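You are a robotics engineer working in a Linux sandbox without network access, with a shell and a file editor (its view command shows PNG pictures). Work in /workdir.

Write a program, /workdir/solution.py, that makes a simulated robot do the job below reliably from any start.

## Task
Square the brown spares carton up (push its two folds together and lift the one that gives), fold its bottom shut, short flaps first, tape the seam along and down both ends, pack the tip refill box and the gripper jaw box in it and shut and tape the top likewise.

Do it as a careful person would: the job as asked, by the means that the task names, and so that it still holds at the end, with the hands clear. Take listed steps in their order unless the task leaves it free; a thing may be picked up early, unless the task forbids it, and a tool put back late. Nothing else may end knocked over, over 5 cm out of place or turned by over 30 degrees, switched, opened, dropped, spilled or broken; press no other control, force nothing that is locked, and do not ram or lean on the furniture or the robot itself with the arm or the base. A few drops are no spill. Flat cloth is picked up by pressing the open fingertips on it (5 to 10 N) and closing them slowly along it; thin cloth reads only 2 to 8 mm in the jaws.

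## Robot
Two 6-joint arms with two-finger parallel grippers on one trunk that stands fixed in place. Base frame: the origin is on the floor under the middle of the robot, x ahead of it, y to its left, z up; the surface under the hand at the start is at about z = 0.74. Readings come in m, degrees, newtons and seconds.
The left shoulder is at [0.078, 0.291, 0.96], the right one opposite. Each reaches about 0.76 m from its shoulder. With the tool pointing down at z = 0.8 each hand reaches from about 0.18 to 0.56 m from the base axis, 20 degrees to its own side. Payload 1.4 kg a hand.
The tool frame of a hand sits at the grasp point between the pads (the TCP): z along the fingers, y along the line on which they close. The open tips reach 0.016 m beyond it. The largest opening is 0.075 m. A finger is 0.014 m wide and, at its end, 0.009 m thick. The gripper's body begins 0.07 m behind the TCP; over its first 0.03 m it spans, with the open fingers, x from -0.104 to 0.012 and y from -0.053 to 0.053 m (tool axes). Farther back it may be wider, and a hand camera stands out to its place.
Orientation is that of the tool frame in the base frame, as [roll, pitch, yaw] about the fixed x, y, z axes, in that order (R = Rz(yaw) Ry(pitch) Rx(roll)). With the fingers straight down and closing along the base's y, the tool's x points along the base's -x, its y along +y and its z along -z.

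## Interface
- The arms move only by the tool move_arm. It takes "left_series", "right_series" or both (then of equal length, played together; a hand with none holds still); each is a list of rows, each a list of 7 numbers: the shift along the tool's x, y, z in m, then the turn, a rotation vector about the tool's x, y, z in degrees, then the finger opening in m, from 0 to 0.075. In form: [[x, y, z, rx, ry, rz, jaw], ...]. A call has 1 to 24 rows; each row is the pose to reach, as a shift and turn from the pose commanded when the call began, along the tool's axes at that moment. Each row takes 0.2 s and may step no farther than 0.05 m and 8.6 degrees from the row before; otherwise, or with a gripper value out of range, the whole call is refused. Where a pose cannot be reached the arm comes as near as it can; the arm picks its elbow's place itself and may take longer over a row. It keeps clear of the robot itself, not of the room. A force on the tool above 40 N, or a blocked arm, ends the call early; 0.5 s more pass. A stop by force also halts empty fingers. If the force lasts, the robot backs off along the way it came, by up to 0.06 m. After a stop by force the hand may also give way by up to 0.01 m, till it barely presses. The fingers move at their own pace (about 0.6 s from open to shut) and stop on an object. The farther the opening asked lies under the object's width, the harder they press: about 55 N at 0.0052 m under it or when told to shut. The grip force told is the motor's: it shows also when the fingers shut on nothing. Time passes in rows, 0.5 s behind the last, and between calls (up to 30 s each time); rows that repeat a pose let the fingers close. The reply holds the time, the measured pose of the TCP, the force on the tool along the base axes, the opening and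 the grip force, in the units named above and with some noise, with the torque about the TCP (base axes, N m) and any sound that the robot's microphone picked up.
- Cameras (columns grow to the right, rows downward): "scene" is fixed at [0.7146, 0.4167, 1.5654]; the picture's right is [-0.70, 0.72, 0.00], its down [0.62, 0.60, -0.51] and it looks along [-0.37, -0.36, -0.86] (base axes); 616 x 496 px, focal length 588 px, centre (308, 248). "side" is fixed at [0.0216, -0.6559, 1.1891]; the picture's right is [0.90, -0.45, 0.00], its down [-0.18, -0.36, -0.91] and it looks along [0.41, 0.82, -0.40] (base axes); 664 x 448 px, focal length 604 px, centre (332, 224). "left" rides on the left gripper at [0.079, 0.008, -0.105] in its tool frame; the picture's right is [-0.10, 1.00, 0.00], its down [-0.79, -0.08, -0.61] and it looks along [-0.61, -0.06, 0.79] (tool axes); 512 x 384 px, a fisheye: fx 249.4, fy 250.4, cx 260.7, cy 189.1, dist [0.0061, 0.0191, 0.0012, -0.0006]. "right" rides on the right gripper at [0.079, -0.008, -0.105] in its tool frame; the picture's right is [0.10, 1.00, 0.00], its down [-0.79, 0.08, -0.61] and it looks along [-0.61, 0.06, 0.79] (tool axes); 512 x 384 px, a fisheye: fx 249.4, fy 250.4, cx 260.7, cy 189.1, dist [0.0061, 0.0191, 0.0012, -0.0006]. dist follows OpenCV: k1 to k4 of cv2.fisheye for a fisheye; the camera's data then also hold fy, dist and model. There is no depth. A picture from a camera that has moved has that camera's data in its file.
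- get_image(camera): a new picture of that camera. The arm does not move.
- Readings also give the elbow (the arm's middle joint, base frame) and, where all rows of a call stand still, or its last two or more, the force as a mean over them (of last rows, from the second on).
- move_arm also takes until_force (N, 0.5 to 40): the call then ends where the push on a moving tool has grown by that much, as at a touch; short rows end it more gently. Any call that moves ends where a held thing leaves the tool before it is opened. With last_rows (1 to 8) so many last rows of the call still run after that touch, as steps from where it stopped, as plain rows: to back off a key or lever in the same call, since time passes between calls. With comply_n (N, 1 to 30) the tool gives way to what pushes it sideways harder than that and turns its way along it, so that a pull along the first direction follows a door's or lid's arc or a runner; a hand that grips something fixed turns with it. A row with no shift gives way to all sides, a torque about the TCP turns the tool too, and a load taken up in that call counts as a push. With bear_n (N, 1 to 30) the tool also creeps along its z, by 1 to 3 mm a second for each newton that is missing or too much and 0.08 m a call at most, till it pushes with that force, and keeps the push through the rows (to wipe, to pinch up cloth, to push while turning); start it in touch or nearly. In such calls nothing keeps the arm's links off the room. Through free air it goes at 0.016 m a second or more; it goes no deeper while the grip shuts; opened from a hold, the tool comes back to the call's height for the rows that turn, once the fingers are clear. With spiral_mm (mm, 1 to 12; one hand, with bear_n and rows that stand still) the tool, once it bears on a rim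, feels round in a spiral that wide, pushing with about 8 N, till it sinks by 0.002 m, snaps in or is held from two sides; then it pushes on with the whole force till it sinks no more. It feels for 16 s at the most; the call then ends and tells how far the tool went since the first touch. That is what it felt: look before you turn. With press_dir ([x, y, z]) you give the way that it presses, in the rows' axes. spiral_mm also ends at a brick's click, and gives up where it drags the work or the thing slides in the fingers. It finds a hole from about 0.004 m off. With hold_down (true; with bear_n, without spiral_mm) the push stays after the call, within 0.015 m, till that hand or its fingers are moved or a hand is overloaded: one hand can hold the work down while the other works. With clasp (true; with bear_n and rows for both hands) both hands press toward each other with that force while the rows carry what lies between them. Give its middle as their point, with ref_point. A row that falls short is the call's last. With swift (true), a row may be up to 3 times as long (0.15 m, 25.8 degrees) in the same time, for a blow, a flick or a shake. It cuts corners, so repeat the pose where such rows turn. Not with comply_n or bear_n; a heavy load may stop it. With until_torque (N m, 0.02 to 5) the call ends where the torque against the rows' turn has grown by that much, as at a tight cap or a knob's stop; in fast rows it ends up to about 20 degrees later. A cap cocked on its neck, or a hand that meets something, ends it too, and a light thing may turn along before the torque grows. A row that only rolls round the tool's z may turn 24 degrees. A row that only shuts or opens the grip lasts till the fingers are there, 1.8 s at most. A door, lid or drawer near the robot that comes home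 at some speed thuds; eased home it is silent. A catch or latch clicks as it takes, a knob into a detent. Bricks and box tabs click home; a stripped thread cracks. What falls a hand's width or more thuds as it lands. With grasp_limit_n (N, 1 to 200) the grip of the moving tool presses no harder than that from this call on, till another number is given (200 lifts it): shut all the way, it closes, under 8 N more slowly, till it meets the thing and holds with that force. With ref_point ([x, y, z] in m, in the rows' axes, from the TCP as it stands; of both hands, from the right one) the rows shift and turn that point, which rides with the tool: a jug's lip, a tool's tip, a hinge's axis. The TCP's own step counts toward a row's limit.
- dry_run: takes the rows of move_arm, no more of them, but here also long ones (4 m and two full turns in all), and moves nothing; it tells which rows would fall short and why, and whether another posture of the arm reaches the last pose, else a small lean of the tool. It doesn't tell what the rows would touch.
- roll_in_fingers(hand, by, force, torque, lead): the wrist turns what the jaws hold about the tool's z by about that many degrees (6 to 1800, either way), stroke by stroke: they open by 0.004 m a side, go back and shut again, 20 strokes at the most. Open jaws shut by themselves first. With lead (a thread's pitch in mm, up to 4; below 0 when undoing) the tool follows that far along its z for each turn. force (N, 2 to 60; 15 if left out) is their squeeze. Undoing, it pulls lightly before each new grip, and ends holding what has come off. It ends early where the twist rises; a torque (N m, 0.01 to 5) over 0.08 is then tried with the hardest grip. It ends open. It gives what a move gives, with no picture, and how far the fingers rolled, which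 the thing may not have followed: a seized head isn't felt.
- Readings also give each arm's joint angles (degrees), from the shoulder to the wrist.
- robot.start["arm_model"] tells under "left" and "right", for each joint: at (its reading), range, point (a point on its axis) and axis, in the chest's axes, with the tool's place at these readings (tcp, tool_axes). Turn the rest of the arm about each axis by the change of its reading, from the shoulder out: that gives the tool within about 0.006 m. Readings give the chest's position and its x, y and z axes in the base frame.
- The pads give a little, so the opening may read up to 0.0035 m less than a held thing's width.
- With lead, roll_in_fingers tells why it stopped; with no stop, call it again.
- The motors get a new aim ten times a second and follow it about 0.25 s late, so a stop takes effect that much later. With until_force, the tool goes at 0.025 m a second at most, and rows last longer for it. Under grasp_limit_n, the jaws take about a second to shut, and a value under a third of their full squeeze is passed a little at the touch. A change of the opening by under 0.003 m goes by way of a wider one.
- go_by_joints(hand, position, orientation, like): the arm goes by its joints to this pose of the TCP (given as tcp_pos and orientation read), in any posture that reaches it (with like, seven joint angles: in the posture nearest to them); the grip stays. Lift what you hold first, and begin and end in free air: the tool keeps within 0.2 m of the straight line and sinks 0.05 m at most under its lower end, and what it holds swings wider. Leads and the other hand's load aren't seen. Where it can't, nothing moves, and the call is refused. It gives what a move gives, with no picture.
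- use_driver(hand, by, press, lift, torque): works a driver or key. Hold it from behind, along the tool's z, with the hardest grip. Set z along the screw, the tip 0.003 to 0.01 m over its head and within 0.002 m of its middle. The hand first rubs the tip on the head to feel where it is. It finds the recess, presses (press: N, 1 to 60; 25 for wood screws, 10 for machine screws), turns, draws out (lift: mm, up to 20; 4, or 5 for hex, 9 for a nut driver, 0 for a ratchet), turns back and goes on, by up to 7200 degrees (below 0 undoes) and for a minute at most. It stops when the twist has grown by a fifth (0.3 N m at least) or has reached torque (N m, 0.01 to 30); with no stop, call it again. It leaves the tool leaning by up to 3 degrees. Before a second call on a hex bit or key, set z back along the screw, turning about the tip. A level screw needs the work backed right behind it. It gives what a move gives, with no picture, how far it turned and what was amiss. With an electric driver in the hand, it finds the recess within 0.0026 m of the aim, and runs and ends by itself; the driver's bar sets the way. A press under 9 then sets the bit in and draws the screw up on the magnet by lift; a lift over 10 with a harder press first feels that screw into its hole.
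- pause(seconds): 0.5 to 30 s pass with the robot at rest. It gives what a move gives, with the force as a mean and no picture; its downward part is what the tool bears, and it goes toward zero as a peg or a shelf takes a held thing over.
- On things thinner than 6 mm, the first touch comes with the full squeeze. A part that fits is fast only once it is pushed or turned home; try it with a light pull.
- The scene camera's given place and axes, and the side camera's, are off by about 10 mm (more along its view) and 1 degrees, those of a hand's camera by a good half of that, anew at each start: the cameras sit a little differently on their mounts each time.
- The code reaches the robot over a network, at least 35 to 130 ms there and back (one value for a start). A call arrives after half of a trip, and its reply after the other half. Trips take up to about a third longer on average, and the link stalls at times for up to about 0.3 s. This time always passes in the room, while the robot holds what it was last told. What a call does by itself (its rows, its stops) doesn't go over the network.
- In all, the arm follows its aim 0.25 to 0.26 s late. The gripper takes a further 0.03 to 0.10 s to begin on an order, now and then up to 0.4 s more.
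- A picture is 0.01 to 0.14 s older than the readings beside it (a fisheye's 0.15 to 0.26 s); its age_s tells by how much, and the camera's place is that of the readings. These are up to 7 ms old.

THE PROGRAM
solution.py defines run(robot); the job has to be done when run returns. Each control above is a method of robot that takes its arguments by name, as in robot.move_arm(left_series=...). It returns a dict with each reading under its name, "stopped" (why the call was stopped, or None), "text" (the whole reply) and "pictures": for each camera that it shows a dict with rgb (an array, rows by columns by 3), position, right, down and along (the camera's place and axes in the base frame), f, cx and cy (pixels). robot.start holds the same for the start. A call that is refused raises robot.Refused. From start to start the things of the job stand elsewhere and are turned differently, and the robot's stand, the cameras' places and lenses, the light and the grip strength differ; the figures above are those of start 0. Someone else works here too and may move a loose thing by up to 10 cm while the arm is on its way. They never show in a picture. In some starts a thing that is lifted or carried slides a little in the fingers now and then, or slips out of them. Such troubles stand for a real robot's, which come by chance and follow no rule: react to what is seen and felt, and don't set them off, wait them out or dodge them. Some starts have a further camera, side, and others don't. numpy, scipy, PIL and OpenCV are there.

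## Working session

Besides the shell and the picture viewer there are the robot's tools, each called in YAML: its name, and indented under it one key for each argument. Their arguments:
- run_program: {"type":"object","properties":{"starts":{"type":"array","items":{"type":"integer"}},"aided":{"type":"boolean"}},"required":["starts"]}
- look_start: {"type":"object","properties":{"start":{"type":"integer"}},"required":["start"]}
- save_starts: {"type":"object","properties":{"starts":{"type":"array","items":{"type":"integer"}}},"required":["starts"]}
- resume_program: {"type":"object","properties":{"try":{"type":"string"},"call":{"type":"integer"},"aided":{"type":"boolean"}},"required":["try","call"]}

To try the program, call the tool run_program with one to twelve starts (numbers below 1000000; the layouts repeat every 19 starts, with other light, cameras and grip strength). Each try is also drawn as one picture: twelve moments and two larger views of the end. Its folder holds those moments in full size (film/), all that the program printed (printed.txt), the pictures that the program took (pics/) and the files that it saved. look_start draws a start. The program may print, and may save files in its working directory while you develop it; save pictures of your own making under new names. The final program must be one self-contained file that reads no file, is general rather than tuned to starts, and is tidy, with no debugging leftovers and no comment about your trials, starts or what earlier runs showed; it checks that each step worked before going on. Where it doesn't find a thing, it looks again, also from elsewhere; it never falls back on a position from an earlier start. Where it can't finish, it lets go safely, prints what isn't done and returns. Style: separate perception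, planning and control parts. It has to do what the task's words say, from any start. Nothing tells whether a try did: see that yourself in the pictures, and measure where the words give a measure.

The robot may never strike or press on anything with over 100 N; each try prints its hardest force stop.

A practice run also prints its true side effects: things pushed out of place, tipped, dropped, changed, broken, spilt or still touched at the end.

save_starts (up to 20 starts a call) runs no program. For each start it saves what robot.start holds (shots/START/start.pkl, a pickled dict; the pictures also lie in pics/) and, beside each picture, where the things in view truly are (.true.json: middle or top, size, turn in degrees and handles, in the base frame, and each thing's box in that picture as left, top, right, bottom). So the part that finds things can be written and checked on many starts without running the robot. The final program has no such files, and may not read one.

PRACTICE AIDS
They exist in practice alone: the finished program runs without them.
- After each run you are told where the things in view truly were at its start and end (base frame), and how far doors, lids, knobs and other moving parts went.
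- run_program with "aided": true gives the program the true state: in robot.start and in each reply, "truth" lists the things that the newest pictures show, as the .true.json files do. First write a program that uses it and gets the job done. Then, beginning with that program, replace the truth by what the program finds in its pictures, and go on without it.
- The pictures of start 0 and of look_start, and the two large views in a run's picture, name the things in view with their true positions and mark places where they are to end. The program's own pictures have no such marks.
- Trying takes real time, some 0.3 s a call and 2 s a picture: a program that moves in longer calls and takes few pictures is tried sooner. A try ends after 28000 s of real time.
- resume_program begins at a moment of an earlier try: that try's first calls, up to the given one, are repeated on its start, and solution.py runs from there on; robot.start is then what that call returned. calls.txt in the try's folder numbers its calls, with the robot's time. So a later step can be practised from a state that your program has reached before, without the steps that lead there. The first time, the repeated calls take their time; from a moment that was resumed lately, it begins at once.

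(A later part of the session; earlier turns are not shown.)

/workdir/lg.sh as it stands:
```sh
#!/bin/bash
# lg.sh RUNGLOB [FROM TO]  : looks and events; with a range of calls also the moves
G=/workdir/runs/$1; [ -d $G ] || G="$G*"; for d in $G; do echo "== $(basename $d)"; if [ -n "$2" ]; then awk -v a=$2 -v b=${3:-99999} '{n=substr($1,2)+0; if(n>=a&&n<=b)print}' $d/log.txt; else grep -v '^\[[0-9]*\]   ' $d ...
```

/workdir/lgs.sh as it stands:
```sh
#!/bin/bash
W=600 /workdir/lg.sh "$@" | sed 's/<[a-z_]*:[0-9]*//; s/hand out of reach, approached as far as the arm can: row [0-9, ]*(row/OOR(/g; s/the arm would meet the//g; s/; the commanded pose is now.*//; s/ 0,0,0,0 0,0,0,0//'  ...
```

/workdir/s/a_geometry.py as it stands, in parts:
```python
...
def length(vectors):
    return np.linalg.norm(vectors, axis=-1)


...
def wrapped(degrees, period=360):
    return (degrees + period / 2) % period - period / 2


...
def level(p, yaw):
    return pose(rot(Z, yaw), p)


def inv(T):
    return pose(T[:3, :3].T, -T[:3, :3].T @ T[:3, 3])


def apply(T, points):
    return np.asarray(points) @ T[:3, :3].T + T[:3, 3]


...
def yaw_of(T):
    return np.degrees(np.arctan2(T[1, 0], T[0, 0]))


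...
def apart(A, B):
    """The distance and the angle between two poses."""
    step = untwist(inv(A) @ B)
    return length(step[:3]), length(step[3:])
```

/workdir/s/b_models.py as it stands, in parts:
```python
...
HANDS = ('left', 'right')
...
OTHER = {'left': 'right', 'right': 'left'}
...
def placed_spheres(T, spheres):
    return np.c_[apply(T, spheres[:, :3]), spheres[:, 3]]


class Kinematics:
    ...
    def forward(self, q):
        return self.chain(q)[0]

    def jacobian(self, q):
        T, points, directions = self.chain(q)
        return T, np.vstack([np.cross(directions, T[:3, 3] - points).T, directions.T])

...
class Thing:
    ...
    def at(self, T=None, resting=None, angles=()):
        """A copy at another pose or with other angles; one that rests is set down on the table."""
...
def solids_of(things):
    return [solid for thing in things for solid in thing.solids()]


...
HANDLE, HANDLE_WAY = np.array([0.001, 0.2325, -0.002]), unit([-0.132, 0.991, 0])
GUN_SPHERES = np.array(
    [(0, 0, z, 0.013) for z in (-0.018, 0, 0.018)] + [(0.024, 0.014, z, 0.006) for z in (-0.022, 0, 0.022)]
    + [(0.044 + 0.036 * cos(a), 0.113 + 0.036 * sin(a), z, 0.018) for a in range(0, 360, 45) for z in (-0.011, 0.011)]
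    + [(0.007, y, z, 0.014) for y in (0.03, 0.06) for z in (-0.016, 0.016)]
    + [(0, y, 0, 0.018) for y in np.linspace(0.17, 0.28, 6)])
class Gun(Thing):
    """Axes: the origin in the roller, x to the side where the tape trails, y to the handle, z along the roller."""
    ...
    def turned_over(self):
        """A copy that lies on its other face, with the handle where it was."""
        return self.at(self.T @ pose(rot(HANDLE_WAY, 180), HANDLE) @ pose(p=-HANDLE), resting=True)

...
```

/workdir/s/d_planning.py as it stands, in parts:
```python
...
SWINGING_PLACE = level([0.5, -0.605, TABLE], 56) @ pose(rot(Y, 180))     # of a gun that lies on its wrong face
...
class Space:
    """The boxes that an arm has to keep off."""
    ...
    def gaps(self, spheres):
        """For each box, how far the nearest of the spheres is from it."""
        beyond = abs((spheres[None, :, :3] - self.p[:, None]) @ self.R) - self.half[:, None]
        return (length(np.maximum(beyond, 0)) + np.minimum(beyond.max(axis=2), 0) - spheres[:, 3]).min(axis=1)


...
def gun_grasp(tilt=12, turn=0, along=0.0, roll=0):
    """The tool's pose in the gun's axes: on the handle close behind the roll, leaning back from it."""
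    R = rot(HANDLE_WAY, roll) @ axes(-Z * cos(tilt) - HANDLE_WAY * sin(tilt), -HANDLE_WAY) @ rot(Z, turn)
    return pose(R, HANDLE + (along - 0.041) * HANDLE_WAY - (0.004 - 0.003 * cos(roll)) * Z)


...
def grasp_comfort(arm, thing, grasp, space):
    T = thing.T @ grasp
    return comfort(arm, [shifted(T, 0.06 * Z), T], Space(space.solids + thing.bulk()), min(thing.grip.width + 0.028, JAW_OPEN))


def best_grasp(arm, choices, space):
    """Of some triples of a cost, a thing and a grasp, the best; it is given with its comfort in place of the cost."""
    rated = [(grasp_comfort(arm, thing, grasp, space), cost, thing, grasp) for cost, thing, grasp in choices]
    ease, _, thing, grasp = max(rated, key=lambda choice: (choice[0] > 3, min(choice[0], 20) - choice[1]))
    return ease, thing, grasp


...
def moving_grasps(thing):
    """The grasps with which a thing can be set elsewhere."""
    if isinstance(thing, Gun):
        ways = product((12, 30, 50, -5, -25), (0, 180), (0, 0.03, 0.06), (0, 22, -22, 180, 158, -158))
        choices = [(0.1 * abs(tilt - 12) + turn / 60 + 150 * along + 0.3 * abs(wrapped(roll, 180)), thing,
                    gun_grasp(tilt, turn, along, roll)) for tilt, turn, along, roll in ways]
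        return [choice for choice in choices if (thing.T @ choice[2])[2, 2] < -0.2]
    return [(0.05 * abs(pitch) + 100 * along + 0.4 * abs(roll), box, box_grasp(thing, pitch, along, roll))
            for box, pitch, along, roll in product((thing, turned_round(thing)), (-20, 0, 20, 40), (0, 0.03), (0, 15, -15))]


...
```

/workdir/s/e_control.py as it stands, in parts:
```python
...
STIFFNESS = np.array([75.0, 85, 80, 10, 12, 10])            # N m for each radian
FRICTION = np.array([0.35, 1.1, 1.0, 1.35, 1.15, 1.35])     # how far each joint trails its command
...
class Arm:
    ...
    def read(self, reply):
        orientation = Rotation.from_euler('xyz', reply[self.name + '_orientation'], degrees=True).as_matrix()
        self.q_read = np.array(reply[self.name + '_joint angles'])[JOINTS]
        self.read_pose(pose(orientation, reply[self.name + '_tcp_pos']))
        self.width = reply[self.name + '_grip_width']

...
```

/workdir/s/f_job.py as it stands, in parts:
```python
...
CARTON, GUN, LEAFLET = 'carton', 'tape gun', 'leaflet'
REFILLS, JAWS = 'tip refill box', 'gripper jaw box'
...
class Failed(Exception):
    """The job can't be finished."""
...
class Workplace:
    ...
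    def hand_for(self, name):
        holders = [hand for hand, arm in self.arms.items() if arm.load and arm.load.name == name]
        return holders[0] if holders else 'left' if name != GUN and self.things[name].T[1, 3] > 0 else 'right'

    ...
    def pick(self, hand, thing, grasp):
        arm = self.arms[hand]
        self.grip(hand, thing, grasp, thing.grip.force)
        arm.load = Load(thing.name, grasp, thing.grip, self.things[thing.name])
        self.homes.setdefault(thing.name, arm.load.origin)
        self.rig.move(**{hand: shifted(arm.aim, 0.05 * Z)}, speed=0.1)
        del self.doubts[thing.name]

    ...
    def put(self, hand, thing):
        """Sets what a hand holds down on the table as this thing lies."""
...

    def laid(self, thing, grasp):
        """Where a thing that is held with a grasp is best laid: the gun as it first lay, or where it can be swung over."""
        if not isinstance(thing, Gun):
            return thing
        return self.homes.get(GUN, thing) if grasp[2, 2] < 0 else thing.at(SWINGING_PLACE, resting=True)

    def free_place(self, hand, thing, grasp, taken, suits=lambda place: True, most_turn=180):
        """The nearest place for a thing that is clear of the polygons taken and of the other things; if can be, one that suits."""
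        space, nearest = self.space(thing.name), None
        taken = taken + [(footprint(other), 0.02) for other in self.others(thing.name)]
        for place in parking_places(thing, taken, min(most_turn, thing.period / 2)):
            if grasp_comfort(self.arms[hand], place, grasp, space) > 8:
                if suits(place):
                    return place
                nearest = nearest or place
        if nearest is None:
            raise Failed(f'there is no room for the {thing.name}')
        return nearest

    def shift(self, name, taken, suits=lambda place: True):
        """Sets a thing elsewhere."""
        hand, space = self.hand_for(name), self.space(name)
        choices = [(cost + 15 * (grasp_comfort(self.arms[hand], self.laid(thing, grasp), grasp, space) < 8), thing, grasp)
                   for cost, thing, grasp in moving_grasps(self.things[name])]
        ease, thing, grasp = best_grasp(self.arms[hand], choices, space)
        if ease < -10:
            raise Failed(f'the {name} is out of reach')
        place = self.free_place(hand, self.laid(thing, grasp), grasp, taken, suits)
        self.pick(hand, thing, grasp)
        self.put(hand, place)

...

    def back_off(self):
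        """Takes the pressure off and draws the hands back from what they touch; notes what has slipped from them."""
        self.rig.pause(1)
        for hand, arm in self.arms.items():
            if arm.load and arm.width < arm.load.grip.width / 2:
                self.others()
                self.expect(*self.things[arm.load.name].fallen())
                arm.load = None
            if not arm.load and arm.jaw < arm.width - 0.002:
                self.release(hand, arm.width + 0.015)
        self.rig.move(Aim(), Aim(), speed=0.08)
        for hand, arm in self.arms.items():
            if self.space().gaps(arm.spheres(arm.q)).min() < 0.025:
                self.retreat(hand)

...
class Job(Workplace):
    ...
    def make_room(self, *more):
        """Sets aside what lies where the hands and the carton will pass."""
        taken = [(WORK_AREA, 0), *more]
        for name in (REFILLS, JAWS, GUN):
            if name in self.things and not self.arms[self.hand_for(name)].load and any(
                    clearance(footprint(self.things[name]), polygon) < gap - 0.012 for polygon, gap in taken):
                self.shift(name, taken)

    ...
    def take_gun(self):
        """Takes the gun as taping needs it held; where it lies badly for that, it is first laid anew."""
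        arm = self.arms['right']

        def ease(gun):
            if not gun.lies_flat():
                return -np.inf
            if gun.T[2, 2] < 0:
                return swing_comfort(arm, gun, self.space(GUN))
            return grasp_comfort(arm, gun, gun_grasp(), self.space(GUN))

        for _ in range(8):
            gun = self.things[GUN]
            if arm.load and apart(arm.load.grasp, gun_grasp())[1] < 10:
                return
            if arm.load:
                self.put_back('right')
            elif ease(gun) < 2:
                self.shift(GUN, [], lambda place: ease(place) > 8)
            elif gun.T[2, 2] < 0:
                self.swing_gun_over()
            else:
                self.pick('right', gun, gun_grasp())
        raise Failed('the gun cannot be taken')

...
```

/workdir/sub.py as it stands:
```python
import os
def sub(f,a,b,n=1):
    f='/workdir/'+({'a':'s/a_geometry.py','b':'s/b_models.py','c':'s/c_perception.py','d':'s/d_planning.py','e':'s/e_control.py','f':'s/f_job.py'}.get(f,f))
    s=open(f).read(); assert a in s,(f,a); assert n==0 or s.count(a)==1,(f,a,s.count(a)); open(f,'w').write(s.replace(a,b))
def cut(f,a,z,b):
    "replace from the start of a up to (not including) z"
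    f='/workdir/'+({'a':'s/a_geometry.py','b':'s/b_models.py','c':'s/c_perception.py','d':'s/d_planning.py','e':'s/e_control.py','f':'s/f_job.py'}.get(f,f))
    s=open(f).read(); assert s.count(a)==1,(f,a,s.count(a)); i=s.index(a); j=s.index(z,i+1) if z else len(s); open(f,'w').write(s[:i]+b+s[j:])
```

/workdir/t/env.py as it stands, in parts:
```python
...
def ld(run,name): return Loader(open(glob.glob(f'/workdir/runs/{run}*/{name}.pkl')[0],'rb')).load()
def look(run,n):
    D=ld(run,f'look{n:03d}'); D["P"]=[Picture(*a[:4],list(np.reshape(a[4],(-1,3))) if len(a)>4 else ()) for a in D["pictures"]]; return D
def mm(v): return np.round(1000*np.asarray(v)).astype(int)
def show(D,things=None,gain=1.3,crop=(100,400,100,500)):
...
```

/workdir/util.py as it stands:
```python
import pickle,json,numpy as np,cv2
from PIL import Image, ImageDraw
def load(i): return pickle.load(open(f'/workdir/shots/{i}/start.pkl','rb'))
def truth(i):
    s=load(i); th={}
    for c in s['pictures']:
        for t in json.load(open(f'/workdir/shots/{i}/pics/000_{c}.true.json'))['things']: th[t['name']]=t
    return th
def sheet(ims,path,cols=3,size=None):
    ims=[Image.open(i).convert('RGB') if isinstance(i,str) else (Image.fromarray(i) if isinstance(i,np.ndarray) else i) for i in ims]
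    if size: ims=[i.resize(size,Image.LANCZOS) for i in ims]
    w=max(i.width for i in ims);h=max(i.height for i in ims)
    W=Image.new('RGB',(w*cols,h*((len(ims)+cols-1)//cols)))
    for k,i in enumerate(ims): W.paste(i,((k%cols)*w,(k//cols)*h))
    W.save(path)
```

```bash
cd /workdir; export OMP_NUM_THREADS=1; cp -r s s_bak15; cat > tmp/mc.py <<'E'
exec(open('/workdir/t/env.py').read())
D=look('077_start39',72)
class A: 
    def __init__(s,h): s.name=h; s.kinematics=K[h]
sp=Space(solids_of(D['others'])); g0=D['thing']
rng=np.random.default_rng(int(sys.argv[1])); n=0
def grasps(g,rolls):
    out=[]
    for tilt,turn,along,roll in product((12, 30, 50, -5, -25), (0, 180), (0, 0.03, 0.06), rolls):
        G=gun_grasp(tilt,turn,along,roll)
        if (g.T@G)[2,2]<-0.2: out.append(G)
    return out
def quick(h,g,G):
    T=g.T@G; w=apply(T,[-0.044,0,-0.19]); 
    if length(w-K[h].points[1])>0.6: return -50
    return grasp_comfort(A(h),g,G,sp)
def best(h,g,rolls):
    b=-99
    for G in grasps(g,rolls):
        b=max(b,quick(h,g,G))
        if b>8: break
    return b
while n<22:
    g=g0.at(level([0.52+0.05*rng.normal(),-0.16+0.07*rng.normal(),0.77],-33+35*rng.normal()))
    if rng.random()<0.25: g=g.turned_over()
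    if sp.gaps(placed_spheres(g.T,GUN_SPHERES))[:-5].min()<0: continue
    n+=1
    print(mm(g.T[:2,3]),round(yaw_of(g.T)),round(g.T[2,2]),'handle',mm(apply(g.T,HANDLE)[:2]),[[round(best(h,g,r)) for r in((0,22,-22,180,158,-158),(36,-36,144,-144))] for h in HANDS],flush=True)
E
(timeout 500 python3 tmp/mc.py 1 > tmp/mc1.txt &) ; timeout 500 python3 tmp/mc.py 2 > tmp/mc2.txt; sleep 15; cat tmp/mc1.txt tmp/mc2.txt
```

```text
[ 494 -275] -27 1 handle [601 -69] [[-26, -2], [5, -7]]
[ 459 -208] -36 1 handle [595 -19] [[-6, -3], [-5, -7]]
[ 559 -146] -90 1 handle [ 791 -148] [[-50, -50], [-50, -50]]
[ 596 -267] -119 1 handle [ 798 -381] [[-50, -50], [-50, -50]]
[ 647 -230] -77 1 handle [ 874 -178] [[-50, -50], [-50, -50]]
[ 518 -148] -91 1 handle [ 751 -155] [[-50, -50], [-50, -50]]
[ 584 -290] 168 -1 handle [631 -62] [[-38, 2], [-1, -6]]
[ 540 -188] -104 1 handle [ 766 -244] [[-50, -50], [-50, -50]]
[ 497 -221] -30 1 handle [615 -21] [[-6, -2], [-6, -6]]
[ 544 -269] -89 -1 handle [ 312 -273] [[15, 11], [11, 11]]
[ 607 -235] 178 -1 handle [616  -2] [[11, 13], [-3, 0]]
[ 508 -174] -28 1 handle [618  31] [[0, 0], [-19, -4]]
[ 590 -264] -103 1 handle [ 817 -316] [[-50, -50], [-50, -50]]
[ 505 -276] 110 -1 handle [ 724 -196] [[-50, -50], [-35, -35]]
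[ 609 -147] -99 1 handle [ 839 -184] [[-50, -50], [-50, -50]]
[ 421 -287] -77 1 handle [ 648 -234] [[-50, -50], [10, -6]]
[ 518 -245] 112 -1 handle [ 733 -156] [[-50, -50], [-46, -46]]
[ 591 -272] 112 -1 handle [ 807 -185] [[-50, -50], [-50, -50]]
[ 401 -239] 88 -1 handle [ 633 -247] [[-50, -50], [11, 12]]
[ 483 -306] -29 1 handle [ 598 -104] [[-33, -6], [10, -4]]
[ 545 -189] -84 1 handle [ 776 -167] [[-50, -50], [-50, -50]]
[ 548 -211] -81 1 handle [ 778 -176] [[-50, -50], [-50, -50]]
[ 552 -235] -87 1 handle [ 785 -222] [[-50, -50], [-50, -50]]
[ 538 -269] -10 1 handle [578 -40] [[-2, -1], [-7, -7]]
[ 499 -183] 91 -1 handle [ 731 -177] [[-50, -50], [-44, -32]]
[ 486 -325] 128 -1 handle [ 668 -179] [[-50, -50], [2, -7]]
[ 534 -241] -100 1 handle [ 762 -282] [[-50, -50], [-50, -50]]
[ 462 -313] 101 -1 handle [ 690 -266] [[-50, -50], [-6, -8]]
[ 481 -296] -32 1 handle [604 -99] [[-40, -6], [10, -4]]
[ 502 -252] 113 -1 handle [ 715 -160] [[-50, -50], [-35, -34]]
[ 501 -226] -100 1 handle [ 730 -267] [[-50, -50], [-41, -33]]
[ 514 -289] 119 -1 handle [ 717 -175] [[-50, -50], [-38, -32]]
[ 472 -266] -77 1 handle [ 699 -216] [[-50, -50], [-3, -12]]
[ 528 -170] -90 1 handle [ 761 -173] [[-50, -50], [-50, -50]]
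[ 600 -145] -95 1 handle [ 831 -164] [[-50, -50], [-50, -50]]
[ 485 -194] -31 1 handle [607   4] [[-3, -3], [-9, -12]]
[ 549 -165] -83 1 handle [ 780 -136] [[-50, -50], [-50, -50]]
[ 547 -355] 177 -1 handle [ 560 -122] [[-4, 0], [0, -4]]
[ 488 -262] 80 -1 handle [ 718 -301] [[-50, -50], [-6, -11]]
[632 -77] -180 -1 handle [631 155] [[5, 11], [-49, -15]]
[ 468 -222] -33 1 handle [594 -27] [[-6, -7], [-6, -15]]
[ 497 -274] -23 1 handle [590 -60] [[0, -9], [-3, -5]]
[ 512 -156] -26 1 handle [616  52] [[0, -4], [-7, -6]]
[542   4] -3 1 handle [555 236] [[16, -8], [-47, -4]]
```

```bash
cd /workdir; export OMP_NUM_THREADS=1; python3 - <<'E'
from sub import *
sub('d',"""        ways = product((12, 30, 50, -5, -25), (0, 180), (0, 0.03, 0.06), (0, 22, -22, 180, 158, -158))
        choices = [(0.1 * abs(tilt - 12) + turn / 60 + 150 * along + 0.3 * abs(wrapped(roll, 180)), thing,
                    gun_grasp(tilt, turn, along, roll)) for tilt, turn, along, roll in ways]
""","""        ways = product((12, 30, 50, -5, -25, -45), (0, 180), (0, 0.03, 0.06), (0, 22, -22, 36, -36), (0, 180))
        choices = [(0.1 * abs(tilt - 12) + turn / 60 + 150 * along + roll ** 2 / 73, thing,
                    gun_grasp(tilt, turn, along, roll + face)) for tilt, turn, along, roll, face in ways]
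""")
cut('f',"    def laid(self, thing, grasp):","    def free_place(",'''    def laid(self, hand, thing, grasp):
        """Where a hand best lays a thing: the right one lays the gun as it first lay, or where it can be swung over."""
        if not isinstance(thing, Gun) or hand == 'left':
            return thing
        return self.homes.get(GUN, thing) if grasp[2, 2] < 0 else thing.at(SWINGING_PLACE, resting=True)

''')
cut('f',"    def shift(self, name","    def back_off(",'''    def moving_grasp(self, hand, name):
        arm, space = self.arms[hand], self.space(name)
        choices = [(cost + 15 * (grasp_comfort(arm, self.laid(hand, thing, grasp), grasp, space) < 8), thing, grasp)
                   for cost, thing, grasp in moving_grasps(self.things[name])]
        return best_grasp(arm, choices, space)

    def shift(self, name, taken, suits=lambda place: True):
        """Sets a thing elsewhere. What only the other hand reaches, that hand sets where its own hand can take it."""
        def within_reach(place):
            plain = [choice for choice in moving_grasps(place) if choice[0] < 3.5]
            return best_grasp(self.arms[OTHER[hand]], plain, self.space(name))[0] > 8

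        hand = self.hand_for(name)
        ease, thing, grasp = self.moving_grasp(hand, name)
        if ease < 0 and (other := self.moving_grasp(OTHER[hand], name))[0] > ease + 3:
            hand, (ease, thing, grasp), taken, suits = OTHER[hand], other, [], within_reach
        if ease < -10:
            raise Failed(f'the {name} is out of reach')
        place = self.free_place(hand, self.laid(hand, thing, grasp), grasp, taken, suits)
        self.pick(hand, thing, grasp)
        self.put(hand, place)

    def put_back(self, hand, taken=()):
        """Sets what a hand holds down near where it was taken."""
        load = self.arms[hand].load
        if load:
            self.put(hand, self.free_place(hand, self.laid(hand, load.origin, load.grasp), load.grasp, list(taken)))

''')
sub('f',"for name in (REFILLS, JAWS, GUN):\n            if name in self.things and not","for name in (REFILLS, JAWS, GUN) * 2:\n            if name in self.things and not")
sub('f',"""        for _ in range(8):
            gun = self.things[GUN]
            if arm.load and""","""        self.put_back('left')
        for _ in range(8):
            gun = self.things[GUN]
            if arm.load and""")
E
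cat > tmp/t1.py <<'E'
exec(open('/workdir/t/env.py').read())
job=ld('077_start39','state0727')
print(type(job), job.keys() if isinstance(job,dict) else '')
E
python3 tmp/t1.py; cat dev.py | head -120
```

```text
<class 'tuple'> 


# ---- DEV ----
import pickle, sys, time, glob, os, re
np.set_printoptions(precision=1, suppress=True, linewidth=200)
LOG = open('log.txt', 'w')
def where():
    f, out = sys._getframe(1), []
    while f:
        if isinstance(f.f_locals.get('self'), Workplace) and f.f_code.co_name not in ('attempt', '<lambda>', 'find_', '<listcomp>'):
            out.append(f'{f.f_code.co_name}:{f.f_lineno - JOB0}')
        f = f.f_back
    return '<'.join(out[:2])
def log(*a, loud=False):
    print(f'[{SPY.n}]', *a, file=LOG, flush=True)
    if loud: print(f'[{SPY.n}]', *a)
def mm(v): return np.round(1000 * np.asarray(v)).astype(int)
class Spy:
    def __init__(s, robot):
        s.robot, s.start, s.Refused, s.n, s.t, s.truth, s.job, s.looks = robot, robot.start, robot.Refused, 0, robot.start['t'], {}, None, 0
        s.last, s.moved = robot.start, 0
    def __getattr__(s, name):
        def call(**kw):
            s.n += 1
            r = getattr(s.robot, name)(**kw); s.t = r.get('t', s.t)
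            for t in r.get('truth', ()): s.truth[t['name'].replace('brown spares carton', 'c').strip()] = dict(t, n=s.n)
            if name != 'get_image': s.last = r; s.moved = s.n
            return r
        return call
def true_thing(thing):
    t = {k: v for k, v in SPY.truth.items() if v['n'] >= SPY.moved}
    if thing.name == CARTON:
        best = None
        if thing.angles['wall'] < 5 and 'c' in t: return thing.laid(level(t['c']['centre'], wrapped(t['c']['yaw'] + 90, 180) - 90), 2)
        for flip in (0, 1):
            nm = lambda w: FACING[w] if flip else w
            ends = dict(zip(ENDS, ('top', 'bottom') if flip else ('bottom', 'top'))); A = {}
            for w in ('left', 'right', 'back'):
                if f'c {w} wall' in t: A['wall'] = t[f'c {w} wall']['now'] if (w != 'back') != flip else 180 - t[f'c {w} wall']['now']
            names = []
            for w in ('front', 'back', 'left', 'right'):
                names.append('c' if nm(w) == 'front' else f'c {nm(w)} wall')
                for e in ENDS:
                    names.append(f'c {nm(w)} {ends[e]} flap')
                    if names[-1] in t: A[e, w] = t[names[-1]]['now']
            c = thing.at(np.eye(4), False, A); pairs = [(T[:3, 3], t[n]['centre']) for (_, T), n in zip(c.solids(), names) if n in t]
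            if len(pairs) < 4: return None
            P, Q = map(np.array, zip(*pairs)); R = Rotation.align_vectors(Q - Q.mean(0), P - P.mean(0))[0].as_matrix()
            c = c.at(pose(R, Q.mean(0) - R @ P.mean(0)))
            if best is None or apart(c.T, thing.T)[1] < apart(best.T, thing.T)[1]: best = c
        return best
    g = t.get('blue tape gun' if thing.name == GUN else thing.name)
    if g is None: return None
    if thing.name == GUN:
        a = thing.T[:3, :3] @ [-0.03, 0.09, 0]; b = np.array(g['handles'][0]) - g['centre']
        R = Rotation.align_vectors([unit(b)], [unit(a)])[0].as_matrix() @ thing.T[:3, :3]
        return thing.at(pose(R, np.array(g['centre']) - R @ [0.031, 0.147, 0]), False)
    if thing.name == LEAFLET: return thing.at(level(g['centre'], g['yaw']))
    return thing.at(level(g['centre'], yaw_of(thing.T) + wrapped(g['yaw'] - yaw_of(thing.T), 180)), False)
def tell(t):
    s = f'{mm(t.T[:3, 3])} y{yaw_of(t.T):.0f}'
    if t.name == CARTON:
        s += f" up{t.T[2, 2]:.1f} w{t.angles['wall']:.0f} " + ' '.join(','.join(f'{t.angles[e, w]:.0f}' for w in WALLS) for e in ENDS)
    return s
class Keeper(pickle.Pickler):
    def persistent_id(s, o):
        if o is SPY: return 'SPY'
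        if isinstance(o, type) and globals().get(o.__name__) is o and o.__module__ == Job.__module__: return o.__name__
class Loader(pickle.Unpickler):
    def persistent_load(s, n): return globals()[n]
def keep(name, o):
    with open(name, 'wb') as f: Keeper(f).dump(o)
_init = Picture.__init__
def init(self, *a): _init(self, *a); self.args = a
Picture.__init__ = init
_locate = locate
def locate(pictures, guesses, others, *a):
    t0 = time.process_time(); thing, verdict = _locate(pictures, guesses, others, *a); t0 = time.process_time() - t0
    true = true_thing(thing); r = LASTFIT.get(id(thing)); SPY.looks += 1; LASTFIT.clear()
    keep(f'look{SPY.looks:03d}.pkl', dict(pictures=[p.args for p in pictures], guesses=guesses, others=others, more=a, thing=thing, true=true, where=where(), truth=SPY.truth))
    s = f'L{SPY.looks} {where()} {thing.name} {verdict} ' + (f'{r.found[0]:.0f}/{r.expected[0]:.0f} s{min(99, 1000 * r.scatter):.1f} ' if r else '') + f'{t0:.0f}s {tell(thing)}'
    if true:
        true = true.at(getattr(SPY.job, 'bias', np.eye(4)) @ true.T, False)
        s += f' err {mm((thing.T - true.T)[:3, 3])} {apart(thing.T, true.T)[1]:.1f}' + (' true' + tell(true).split(' up')[1][4:] if thing.name == CARTON and true.angles['wall'] > 5 else '')
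    log(s); return thing, verdict
LASTFIT = {}; _fit = fit
def fit(*a, **k):
    r = _fit(*a, **k); LASTFIT[id(r.things[0])] = r; return r
_calibrate = calibrate
def calibrate(kin, mounts, sightings, carton):
    r = _calibrate(kin, mounts, sightings, carton); true = true_thing(r[2]); keep('calib.pkl', (mounts, sightings, carton, true))
    if true: SPY.job.bias = r[2].T @ inv(true.T)
    log('calib', ''.join(s.camera[0].upper() if s.q is None else s.camera[0] for s in sightings), *r[0].values(), *[untwist(inv(mounts[k]) @ r[1][k]) * [1e3, 1e3, 1e3, 1, 1, 1] for k in mounts], 'err', true and mm((r[2].T - true.T)[:3, 3]))
    return r
MOVES = []
_play = Rig._play
def play(self, plan, **k):
    try: _play(self, plan, **k)
    finally:
        x = [l for l in SPY.last['text'].split('\n') if not l.startswith(('left_', 'right_', 'chest', 't:', 'left joints', 'right joints', 'stop'))]
        log(' ', where(), *[f"{h[0]} e{mm(a.error())} w{1000 * a.width:.0f} F{np.round(SPY.last[h + '_ft_force']).astype(int)}" for h in plan for a in [self.arms[h]]], *x, truth_now())
        w = where().split(':')[0]
        MOVES.extend(dict(n=SPY.n, h=h, w=where(), q=a.q, aim=a.q_aim, ways=a.ways, trim=a.trim, wrench=a.wrench, load=a.load and a.load.name, F=SPY.last[h + '_ft_force'], rows=len(plan[h])) for h in plan for a in [self.arms[h]])
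        if w in globals().get('WATCH', {}):
            for cam in WATCH[w]:
                try: cv2.imwrite(f'w{SPY.n:04d}_{cam}.jpg', SPY.robot.get_image(camera=cam)['pictures'][cam]['rgb'][..., ::-1]); SPY.n += 1
                except Exception: pass
def truth_now():
    if CARTON not in SPY.job.things: return ''
    t = true_thing(SPY.job.things[CARTON].at(resting=False, angles={'wall': max(6, SPY.job.things[CARTON].angles['wall'])}))
    if t is None: return ''
    T = getattr(SPY.job, 'bias', np.eye(4)) @ t.T
    s = f"| {mm(T[:3, 3])} y{yaw_of(T):.0f} r{np.degrees(np.arctan2(T[2, 1], T[2, 2])):.0f} p{np.degrees(np.arcsin(T[2, 0])):.0f} w{t.angles['wall']:.0f} " + ','.join(f"{t.angles['upper', w]:.0f}" for w in WALLS)
    same, SPY.told = s == SPY.__dict__.get('told', ''), s
    return '' if same else s
Rig._play = play
_route = route
def route(*a, **k):
    r = _route(*a, **k)
    if r[0] > 0.005: log('route lack', a[0].name, mm(r[0]), where())
```

```bash
cd /workdir; grep -n -B3 -A3 "was blocked" runs/077_start40/log.txt | cut -c1-210 | head -70; grep -B2 -A2 "was blocked" runs/077_start41/log.txt | cut -c1-210; grep -l "was blocked" runs/0[67]*/log.txt; grep -h "was blocked" runs/0[67]*/log.txt | sed 's/.*INTERRUPTED//' | cut -c1-200 | sort | uniq -c | sort -rn | head -20
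```

```text
215-[301] L29 measure_grasp:173<tape:631 grasp 27/30 [-2.4 -0.3 10.4 -0.2 -7.8  0. ]
216-[302]   approach:302<tape:633 l e[ 0 -2 -2] w69 F[-1  2 -1] 
217-[303]   approach:303<tape:633 l e[ 3 -3  2] w69 F[ 0  1 -1] r e[ 0  4 -6] w22 F[ 1  1 -3] 
218:[304] INTERRUPTED approach:303<tape:633 stopped in row 1 (right hand): the arm was blocked; the commanded pose is now the measured one
219-[304]   approach:303<tape:633 l e[0 0 0] w69 F[0 0 0] r e[0 0 0] w22 F[ 0  0 -4] 
220-[306]   back_off:247 l e[0 0 0] w69 F[0 0 0] r e[2 0 1] w22 F[ 0 -1 -5] 
221-[307]   retreat:257<back_off:250 l e[ 0 -3 -1] w69 F[-1  0 -1] | [431 -32 861] y-34 r0 p-0 w87 52,95,52,95
222-[310]   go:145<tape:629 l e[-3  0  1] w69 F[1 1 2] | [431 -32 861] y-34 r0 p0 w87 52,95,52,95
223:[311] INTERRUPTED go:145<tape:629 stopped in row 8 (right hand): the arm was blocked; the commanded pose is now the measured one
224-[311]   go:145<tape:629 r e[0 0 0] w22 F[-2  0 -4] | [431 -32 861] y-34 r-0 p0 w87 52,95,52,95
225-[313]   back_off:247 l e[0 0 0] w69 F[0 0 0] r e[ 4  0 -6] w22 F[ 0  0 -5] 
226-[316]   go:145<tape:629 l e[1 0 0] w69 F[2 0 1] 
227:[317] INTERRUPTED go:145<tape:629 stopped in row 2 (right hand): the arm was blocked; the commanded pose is now the measured one
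228-[317]   go:145<tape:629 r e[0 0 0] w22 F[ 0  0 -3] | [431 -32 861] y-34 r0 p0 w87 52,95,52,95
229-[319]   back_off:247 l e[0 0 0] w69 F[-1 -1  0] r e[1 0 0] w22 F[ 1  0 -4] 
230-[320]   retreat:257<back_off:250 r e[3 1 3] w22 F[-4  0 -7] 
--
233-[325]   tape:630<close_end:516 r e[  4  -1 -10] w22 F[ 4  1 -2] 
234-[326] L30 measure_grasp:173<tape:631 grasp 20/30 [ 0.5 -0.1 -2.2  0.2 -2.   0. ]
235-[327]   approach:302<tape:633 l e[-1 -1 -4] w69 F[0 2 0] 
236:[328] INTERRUPTED approach:303<tape:633 stopped in row 1 (right hand): the arm was blocked; the commanded pose is now the measured one
237-[328]   approach:303<tape:633 l e[0 0 0] w69 F[1 0 0] r e[0 0 0] w22 F[-3 -1 -4] 
238-[330]   back_off:247 l e[0 0 0] w69 F[0 0 0] r e[ 7 -1 -1] w22 F[ 2  0 -3] 
239-[331]   retreat:257<back_off:250 l e[ 0 -1 -2] w69 F[-1  1 -1] | [431 -32 861] y-34 r0 p-0 w87 52,95,52,95
[669]   grip:158<pick:164 r e[ 0 -1 -1] w22 F[0 0 0] 
[670]   pick:167<take_gun:614 r e[ 5 -1  0] w22 F[ 0  1 -4] 
[671] INTERRUPTED go:145<tape:629 stopped in row 23 (right hand): the arm was blocked; the commanded pose is now the measured one
[671]   go:145<tape:629 r e[0 0 0] w22 F[ 0  0 -3] 
[673]   back_off:247 l e[0 0 0] w0 F[0 0 0] r e[ 2 -1  3] w22 F[ 1  0 -3] 
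runs/062_start3/log.txt
runs/077_start40/log.txt
runs/077_start41/log.txt
      2  approach:303<tape:633 stopped in row 1 (right hand): the arm was blocked; the commanded pose is now the measured one
      1  pick:136<shift:186 stopped in row 3 (right hand): the arm was blocked (hand on something outside); the commanded pose is now the 
      1  pick:136<shift:186 stopped in row 1 (right hand): the arm was blocked (hand on something outside); the commanded pose is now the 
      1  go:145<tape:629 stopped in row 8 (right hand): the arm was blocked; the commanded pose is now the measured one
      1  go:145<tape:629 stopped in row 23 (right hand): the arm was blocked; the commanded pose is now the measured one
      1  go:145<tape:629 stopped in row 2 (right hand): the arm was blocked; the commanded pose is now the measured one
```

```bash
cd /workdir; export OMP_NUM_THREADS=1; cat > tmp/t2.py <<'E'
exec(open('/workdir/t/env.py').read())
G=Gun().grip; R=[]
for d in sorted(glob.glob('runs/07[3-7]*')):
    run=d.split('/')[1]
    try: M=ld(run,'moves')
    except Exception as e: continue
    for i,m in enumerate(M):
        if not m['ways'].any(): continue
        k=K[m['h']]; T=k.forward(m['aim']); w=m['wrench']
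        if m['load']=='tape gun':
            lever=apply(T@inv(gun_grasp()),G.balance)-T[:3,3]; w=w+np.r_[Z,np.cross(lever,Z)]*G.weight
        lead=np.degrees(k.jacobian(m['aim'])[1].T@w/STIFFNESS)+FRICTION*m['ways']+m['trim']
        dq=m['aim']+lead-m['q']; s,a=apart(k.forward(m['q']),k.forward(m['q']+dq))
        R.append((s*1000,a,dq,run,m['n'],m['w'],m['h']))
print(len(R))
for key,nm in ((lambda r:r[0],'shift'),(lambda r:r[1],'turn'),(lambda r:abs(r[2]).max(),'joint')):
    print(nm)
    seen={}
    for r in sorted(R,key=key,reverse=True):
        w=r[5].split('<')[0]
        if seen.get(w,0)<2: seen[w]=seen.get(w,0)+1; print(f'{r[0]:.0f} {r[1]:.1f}',r[2],*r[3:])
        if sum(seen.values())>=10: break
print('pre-tape')
for r in R:
    if r[6]=='right' and r[5].startswith(('approach:303<tape','go:145<tape','tape:630')) and r[3].startswith('077'): print(f'{r[0]:.0f} {r[1]:.1f}',r[2],*r[3:6])
E
python3 tmp/t2.py | cut -c1-130 | head -110
```

```text
8681
shift
584 103.2 [ 21.7  15.   36.2  89.7   0.8 -60.4] 076_start25 614 approach:302<carry:456 right
336 104.9 [ 61.   34.8 -42.5 163.7  34.2 -97.9] 076_start25 611 back_off:247 right
123 27.4 [  6.1  -1.1  -1.5 -13.7 -22.5   5.9] 077_start40 145 push_folds:396<square_up:330 left
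112 25.8 [  4.8  -1.3  -1.7 -15.  -19.1   5. ] 073_start23 168 push_folds:389<square_up:323 left
111 24.7 [  5.4  -1.   -1.3 -12.6 -20.1   5.3] 077_start40 144 push_folds:396<square_up:330 left
108 25.0 [  4.7  -0.9  -1.8 -14.1 -19.1   4.7] 073_start28 158 push_folds:389<square_up:323 left
82 14.4 [ 0.3  4.9  3.6  3.5  8.1 -0. ] 073_start28 687 tape:646<close_end:509 left
82 15.1 [ 0.2  5.1  3.6  4.1  8.3 -0.4] 077_start30 349 tape:654<close_end:516 left
82 14.7 [0.3 5.2 3.1 3.5 8.6 0. ] 073_start22 741 tape:646<close_end:509 left
82 14.5 [0.4 5.4 2.8 3.5 8.5 0.1] 077_start41 703 tape:654<close_end:516 left
turn
336 104.9 [ 61.   34.8 -42.5 163.7  34.2 -97.9] 076_start25 611 back_off:247 right
584 103.2 [ 21.7  15.   36.2  89.7   0.8 -60.4] 076_start25 614 approach:302<carry:456 right
123 27.4 [  6.1  -1.1  -1.5 -13.7 -22.5   5.9] 077_start40 145 push_folds:396<square_up:330 left
112 25.8 [  4.8  -1.3  -1.7 -15.  -19.1   5. ] 073_start23 168 push_folds:389<square_up:323 left
110 25.4 [  4.7  -1.2  -1.8 -14.4 -19.1   5. ] 077_start42 166 push_folds:396<square_up:330 left
108 25.0 [  4.7  -0.9  -1.8 -14.1 -19.1   4.7] 073_start28 158 push_folds:389<square_up:323 left
82 15.1 [ 0.2  5.3  3.2  4.1  8.5 -0.1] 073_start28 366 tape:646<close_end:509 left
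82 15.1 [ 0.2  5.1  3.6  4.1  8.3 -0.4] 077_start30 349 tape:654<close_end:516 left
79 14.8 [ 0.4  4.7  3.7  3.9  8.3 -0. ] 077_start42 325 tape:654<close_end:516 left
80 14.7 [0.4 4.9 3.6 3.7 8.2 0.3] 073_start24 390 tape:646<close_end:509 left
joint
336 104.9 [ 61.   34.8 -42.5 163.7  34.2 -97.9] 076_start25 611 back_off:247 right
584 103.2 [ 21.7  15.   36.2  89.7   0.8 -60.4] 076_start25 614 approach:302<carry:456 right
123 27.4 [  6.1  -1.1  -1.5 -13.7 -22.5   5.9] 077_start40 145 push_folds:396<square_up:330 left
100 23.2 [  5.2  -0.4  -0.6  -9.6 -20.9   5.4] 073_start25 148 push_folds:389<square_up:323 left
101 22.6 [  5.5  -0.4  -1.   -9.2 -20.3   5.2] 073_start22 195 push_folds:389<square_up:323 left
100 22.5 [  5.5  -0.6  -0.7  -8.8 -20.3   5. ] 077_start41 210 push_folds:396<square_up:330 left
5 12.0 [ -0.4  -0.8   0.5   0.7   0.7 -12.3] 077_start40 391 grip:157<pick:164 right
3 11.8 [ -0.4  -0.8   0.4   1.1   0.7 -12. ] 077_start40 392 grip:158<pick:164 right
34 10.6 [ -0.    1.    0.2   0.8 -10.3  -1.4] 077_start40 397 put:189<stow_gun:677 right
10 9.3 [-0.4 -0.7 -0.6  1.2  0.8 -9.7] 077_start40 390 grip:157<pick:164 right
pre-tape
36 7.8 [ 0.3 -0.3 -2.  -5.7 -1.6  0.7] 077_start29 281 go:145<tape:629
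35 8.0 [ 0.3 -1.9  0.5 -6.5 -1.4  0.3] 077_start29 282 tape:630<close_end:516
43 8.4 [ 0.2 -2.4 -0.4 -5.5 -1.5  0.2] 077_start29 285 approach:303<tape:633
44 8.4 [ 0.2 -2.6 -0.4 -5.4 -1.5  0.2] 077_start29 286 approach:303<tape:633
45 8.4 [-0.3 -2.8 -0.4 -5.3 -1.4  0.2] 077_start29 287 approach:303<tape:633
35 8.1 [ 0.1 -1.7  0.3 -7.  -0.2  0.5] 077_start29 609 go:145<tape:629
25 6.7 [ 0.1 -0.7  0.1 -6.1 -0.4  0. ] 077_start29 610 tape:630<close_end:516
22 6.2 [-0.4 -0.5  0.2 -5.7 -2.2  0.1] 077_start29 613 approach:303<tape:633
22 6.1 [-0.6 -0.2 -0.2 -5.6 -2.1  0.1] 077_start29 614 approach:303<tape:633
38 8.1 [-0.5 -0.4 -2.2 -5.3 -1.8 -0. ] 077_start29 615 approach:303<tape:633
37 7.8 [ 0.4 -0.1 -2.7 -5.  -1.9  0.5] 077_start30 326 go:145<tape:629
31 7.6 [ 0.4 -1.5  0.1 -5.7 -1.7 -0.2] 077_start30 327 tape:630<close_end:516
24 6.0 [ 0.3 -1.5 -0.2 -2.6 -1.6 -1.7] 077_start30 330 approach:303<tape:633
27 5.8 [ 0.3 -1.5 -0.5 -2.7 -1.6 -0.9] 077_start30 331 approach:303<tape:633
40 8.4 [ 0.3 -0.  -2.8 -5.6 -1.9  0.4] 077_start30 670 go:145<tape:629
23 6.5 [ 0.3 -0.1 -0.4 -5.5 -1.7 -0.2] 077_start30 671 tape:630<close_end:516
17 5.3 [ 0.3 -0.3 -0.6 -2.8 -1.6 -1.6] 077_start30 674 approach:303<tape:633
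28 6.3 [ 0.3 -0.3 -2.  -3.  -1.5 -0.9] 077_start30 675 approach:303<tape:633
38 7.9 [ 0.4  0.2 -3.  -5.2 -1.8  0.7] 077_start31 296 go:145<tape:629
33 7.7 [ 0.4 -1.4 -0.2 -5.8 -1.5 -0. ] 077_start31 297 tape:630<close_end:516
33 8.7 [ 0.4 -1.4 -0.6 -5.  -1.4 -1.8] 077_start31 300 approach:303<tape:633
36 6.9 [ 0.3 -1.3 -2.1 -2.7  0.1 -1. ] 077_start31 301 approach:303<tape:633
33 6.7 [ 0.4 -0.8 -2.1 -3.  -0.2 -0.8] 077_start31 302 approach:303<tape:633
49 10.3 [-0.4 -3.2 -0.3 -5.5 -2.1 -1.5] 077_start31 627 go:145<tape:629
39 9.2 [-0.4 -2.  -0.4 -5.8 -1.9 -1.1] 077_start31 628 tape:630<close_end:516
42 8.2 [ 0.2  1.  -4.9 -4.2 -2.1  0.4] 077_start38 344 go:145<tape:629
28 7.1 [ 0.1 -0.6 -0.7 -5.5 -2.  -0.1] 077_start38 345 tape:630<close_end:516
26 6.0 [-0.2 -0.1 -2.4 -2.2 -1.2 -1.5] 077_start38 348 approach:303<tape:633
31 6.4 [-0.2 -0.1 -2.8 -2.9  0.2 -0.8] 077_start38 349 approach:303<tape:633
44 9.7 [-0.1 -0.2 -3.3 -5.7 -0.2 -0.6] 077_start38 350 approach:303<tape:633
37 8.0 [ 0.2  0.1 -2.5 -5.9 -1.9  0.7] 077_start38 671 go:145<tape:629
25 6.5 [ 0.3 -0.2 -0.7 -5.3 -1.3 -0.2] 077_start38 672 tape:630<close_end:516
28 6.2 [ 0.3 -0.1 -2.4 -2.6  0.6 -1.4] 077_start38 675 approach:303<tape:633
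33 6.4 [ 0.2 -0.4 -2.4 -3.2  0.3 -0.5] 077_start38 676 approach:303<tape:633
42 9.3 [ 0.2 -0.4 -2.3 -6.2 -0.2 -0.4] 077_start38 677 approach:303<tape:633
38 7.7 [ 0.3 -0.2 -2.8 -4.8 -1.3  0.4] 077_start39 302 go:145<tape:629
37 8.0 [ 0.3 -2.2  0.2 -5.9 -1.3 -0. ] 077_start39 303 tape:630<close_end:516
45 8.4 [ 0.3 -2.5 -2.  -2.7  0.2 -1.4] 077_start39 306 approach:303<tape:633
49 8.4 [ 0.2 -2.7 -2.1 -2.9 -0.5 -0.9] 077_start39 307 approach:303<tape:633
52 9.1 [ 0.2 -3.  -1.8 -3.7 -0.5 -0.7] 077_start39 308 approach:303<tape:633
42 8.6 [ 0.1 -0.3 -2.7 -5.7 -1.9  0.5] 077_start40 299 go:145<tape:629
37 8.6 [ 0.1 -2.   0.3 -6.6 -1.6 -0.1] 077_start40 300 tape:630<close_end:516
44 9.9 [-0.4 -2.6 -0.5 -5.2 -1.5 -1.9] 077_start40 303 approach:303<tape:633
46 8.5 [ 0.3 -3.4 -0.1 -5.2 -0.3  0.2] 077_start40 324 go:145<tape:629
50 9.2 [ 0.3 -3.6 -0.3 -5.2 -0.4 -0.1] 077_start40 325 tape:630<close_end:516
25 6.1 [ 0.1 -0.1 -1.1 -5.  -0.3  0.1] 077_start40 336 go:145<tape:629
47 8.9 [ 0.1 -3.5  0.2 -5.5 -0.8 -0. ] 077_start40 337 tape:630<close_end:516
47 9.2 [-0.4 -3.1 -0.7 -4.5 -1.7 -1.2] 077_start40 340 approach:303<tape:633
50 7.9 [-0.6 -3.  -2.3 -1.8 -1.8 -1. ] 077_start40 341 approach:303<tape:633
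52 8.2 [-0.5 -3.  -2.6 -1.9 -1.7 -0.9] 077_start40 342 approach:303<tape:633
41 8.2 [ 0.1 -0.1 -2.7 -5.8 -1.6  0.7] 077_start40 685 go:145<tape:629
21 6.4 [ 0.1 -0.4  0.6 -6.5 -1.4  0.2] 077_start40 686 tape:630<close_end:516
23 6.2 [-0.4 -0.5  0.2 -6.  -1.4  0.3] 077_start40 689 approach:303<tape:633
18 3.7 [-0.6 -0.5 -0.5 -2.5  0.3  0. ] 077_start40 690 approach:303<tape:633
34 5.8 [-0.5 -0.5 -2.6 -2.7 -0.1  0.1] 077_start40 691 approach:303<tape:633
38 8.2 [ 0.2 -0.7 -1.6 -6.1 -1.7  0.6] 077_start41 343 go:145<tape:629
37 8.2 [ 0.2 -2.4  0.7 -6.4 -1.5  0.1] 077_start41 344 tape:630<close_end:516
37 5.9 [-0.3 -3.  -0.1 -2.8  0.4  0.1] 077_start41 348 approach:303<tape:633
42 6.3 [-0.3 -3.6 -0.1 -2.7  0.2  0.1] 077_start41 349 approach:303<tape:633
46 7.1 [-0.3 -3.8 -0.1 -3.2 -0.2  0.1] 077_start41 350 approach:303<tape:633
29 6.8 [ 0.3 -0.5 -0.7 -5.8  0.2  0.3] 077_start41 678 go:145<tape:629
25 6.3 [ 0.3 -0.3 -0.5 -5.5  0.2  0.1] 077_start41 679 tape:630<close_end:516
40 8.3 [ 0.4 -0.3 -2.8 -5.3 -1.6  0.3] 077_start42 300 go:145<tape:629
32 7.5 [ 0.4 -1.4 -0.2 -5.6 -1.4 -0. ] 077_start42 301 tape:630<close_end:516
42 8.4 [ 0.2 -0.4 -2.6 -5.5 -1.7  0.5] 077_start42 662 go:145<tape:629
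23 6.6 [ 0.2 -0.4 -0.1 -5.8 -1.5 -0.1] 077_start42 663 tape:630<close_end:516
16 5.1 [-0.4 -0.5 -0.4 -2.7 -1.4 -1.7] 077_start42 667 approach:303<tape:633
20 4.8 [-0.3 -0.6 -0.4 -3.4  0.4 -0.5] 077_start42 668 approach:303<tape:633
28 7.1 [-0.3 -0.6 -0.5 -5.6  0.1 -0.6] 077_start42 669 approach:303<tape:633
```

```bash
cd /workdir; grep -E "^ *(304|311|317|328)\b" runs/077_start40/calls.txt | cut -c1-200; grep -E "^ *(671)\b" runs/077_start41/calls.txt | cut -c1-200; C=170 ./lgs.sh 077_start40 376 402; python3 - <<'E'
exec(open('/workdir/t/env.py').read())
for run,ns in (('077_start40',(311,317)),('077_start41',(671,))):
    for m in ld(run,'moves'):
        if m['n'] in ns: print(m['n'],m['rows'])
E
```

```text
304 583.8 s move_arm
311 596.5 s move_arm
317 603.1 s move_arm
328 619.1 s move_arm
671 1286.9 s move_arm
== 077_start40
[376] put:189 r e[0 1 -1] w22 F[-1 0 -6] 
[377] put:190 r e[3 -1 2] w22 F[0 0 0] 
[378] release:180 r e[3 -1 1] w22 F[-1 1 4] 
[379] release:181 r e[1 -1 0] w46 F[0 0 1] 
[380] leave:197 r e[7 -2 2] w46 F[-1 0 -1] 
[383] L34 find:69 tape gun seen 90/95 s3.2 1s [279 -636 769] y-0 err [2 -3 0] 0.7
[384] go:145 r e[1 0 -1] w50 F[-1 0 0] | [429 -30 861] y-35 r0 p0 w87 90,95,90,95
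[387] L35 confirm:82 tape gun seen 79/86 s3.0 0s [275 -638 769] y-1 err [-2 -5 0] 0.4
[388] grip:154 r e[-8 4 -4] w50 F[1 0 1] 
[389] grip:157 r e[-2 2 -2] w50 F[1 1 0] 
[390] grip:157 r e[1 -2 1] w50 F[0 0 -1] 
[391] grip:157 r e[-6 0 -1] w50 F[1 0 -2] 
[392] grip:158 r e[-4 -1 -1] w22 F[1 0 1] 
[393] pick:167 r e[8 -7 6] w26 F[0 0 -4] 
[394] go:145 r e[-2 -6 3] w22 F[2 0 -4] 
[395] put:188 r e[-1 -21 14] w22 F[0 2 2] 
[396] put:189 r e[0 -23 14] w22 F[0 0 2] 
[397] put:189 r e[-3 -18 9] w22 F[-1 -1 2] 
[398] put:189 r e[-2 -1 0] w22 F[-1 -2 2] 
[399] put:190 r e[-1 -6 9] w22 F[-5 3 12] 
[400] release:180 r e[-1 -5 8] w22 F[-4 4 17] 
[401] release:181 r e[-4 2 -5] w46 F[0 0 1] 
[402] leave:197 r e[7 1 0] w46 F[1 0 0] 
311 8
317 2
671 22
```

```bash
cd /workdir; export OMP_NUM_THREADS=1; C=170 ./lgs.sh 077_start40 366 376;  C=170 ./lgs.sh 077_start40 403 410; grep "tape gun seen" runs/077_start40/log.txt | cut -c1-150; python3 - <<'E'
exec(open('t/env.py').read())
D=look('077_start40',35); show(D)
print([(t.name,mm(t.T[:3,3]),round(yaw_of(t.T))) for t in D['others']])
E
```

```text
== 077_start40
[366] tape:664 r e[-1 0 -2] w22 F[0 -2 -4] 
[367] tape:665 l e[-1 4 -5] w0 F[3 -1 0] | [429 -30 861] y-35 r0 p-0 w87 90,95,90,95
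[369] tape:666 l e[-5 2 1] w0 F[1 1 1] 
[370] tape:667 r e[3 -1 -2] w22 F[-2 -1 -6] 
[372] go:145 r e[-4 2 -4] w22 F[0 -1 -3] 
[373] put:188 r e[-6 3 -4] w22 F[1 -1 -3] 
[374] put:189 r e[-2 1 -3] w22 F[-2 -1 -3] 
[375] put:189 r e[3 0 0] w22 F[-1 0 -5] 
[376] put:189 r e[0 1 -1] w22 F[-1 0 -6] 
== 077_start40
[405] L36 find:69 tape gun seen 91/91 s3.1 1s [274 -620 769] y-1 err [-1 -4 0] 0.1
[406] view:58 l e[-2 3 -5] w0 F[1 0 0] 
[407] view:58 r e[-2 1 0] w46 F[-3 -1 -2] 
[69] L5 find:69<survey:130 tape gun seen 239/288 s2.6 9s [ 274 -633  769] y-1
[294] L28 confirm:82<grip:152 tape gun seen 83/89 s3.0 0s [ 268 -633  769] y-1 err [-2 -3  0] 0.3
[383] L34 find:69<leave:198 tape gun seen 90/95 s3.2 1s [ 279 -636  769] y-0 err [ 2 -3  0] 0.7
[387] L35 confirm:82<grip:152 tape gun seen 79/86 s3.0 0s [ 275 -638  769] y-1 err [-2 -5  0] 0.4
[405] L36 find:69<leave:198 tape gun seen 91/91 s3.1 1s [ 274 -620  769] y-1 err [-1 -4  0] 0.1
[680] L66 confirm:82<grip:152 tape gun seen 89/93 s3.0 0s [ 273 -619  769] y-0 err [-3 -3  0] 0.1
[729] L70 find:69<leave:198 tape gun seen 94/95 s3.0 0s [ 266 -617  769] y-2 err [ 3 -3  0] 0.6
[('carton', array([429, -28, 862]), -35), ('leaflet', array([ 703, -142,  741]), -92), ('tip refill box', array([465, 385, 761]), 142), ('gripper jaw box', array([ 510, -488,  758]), 29)]
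```

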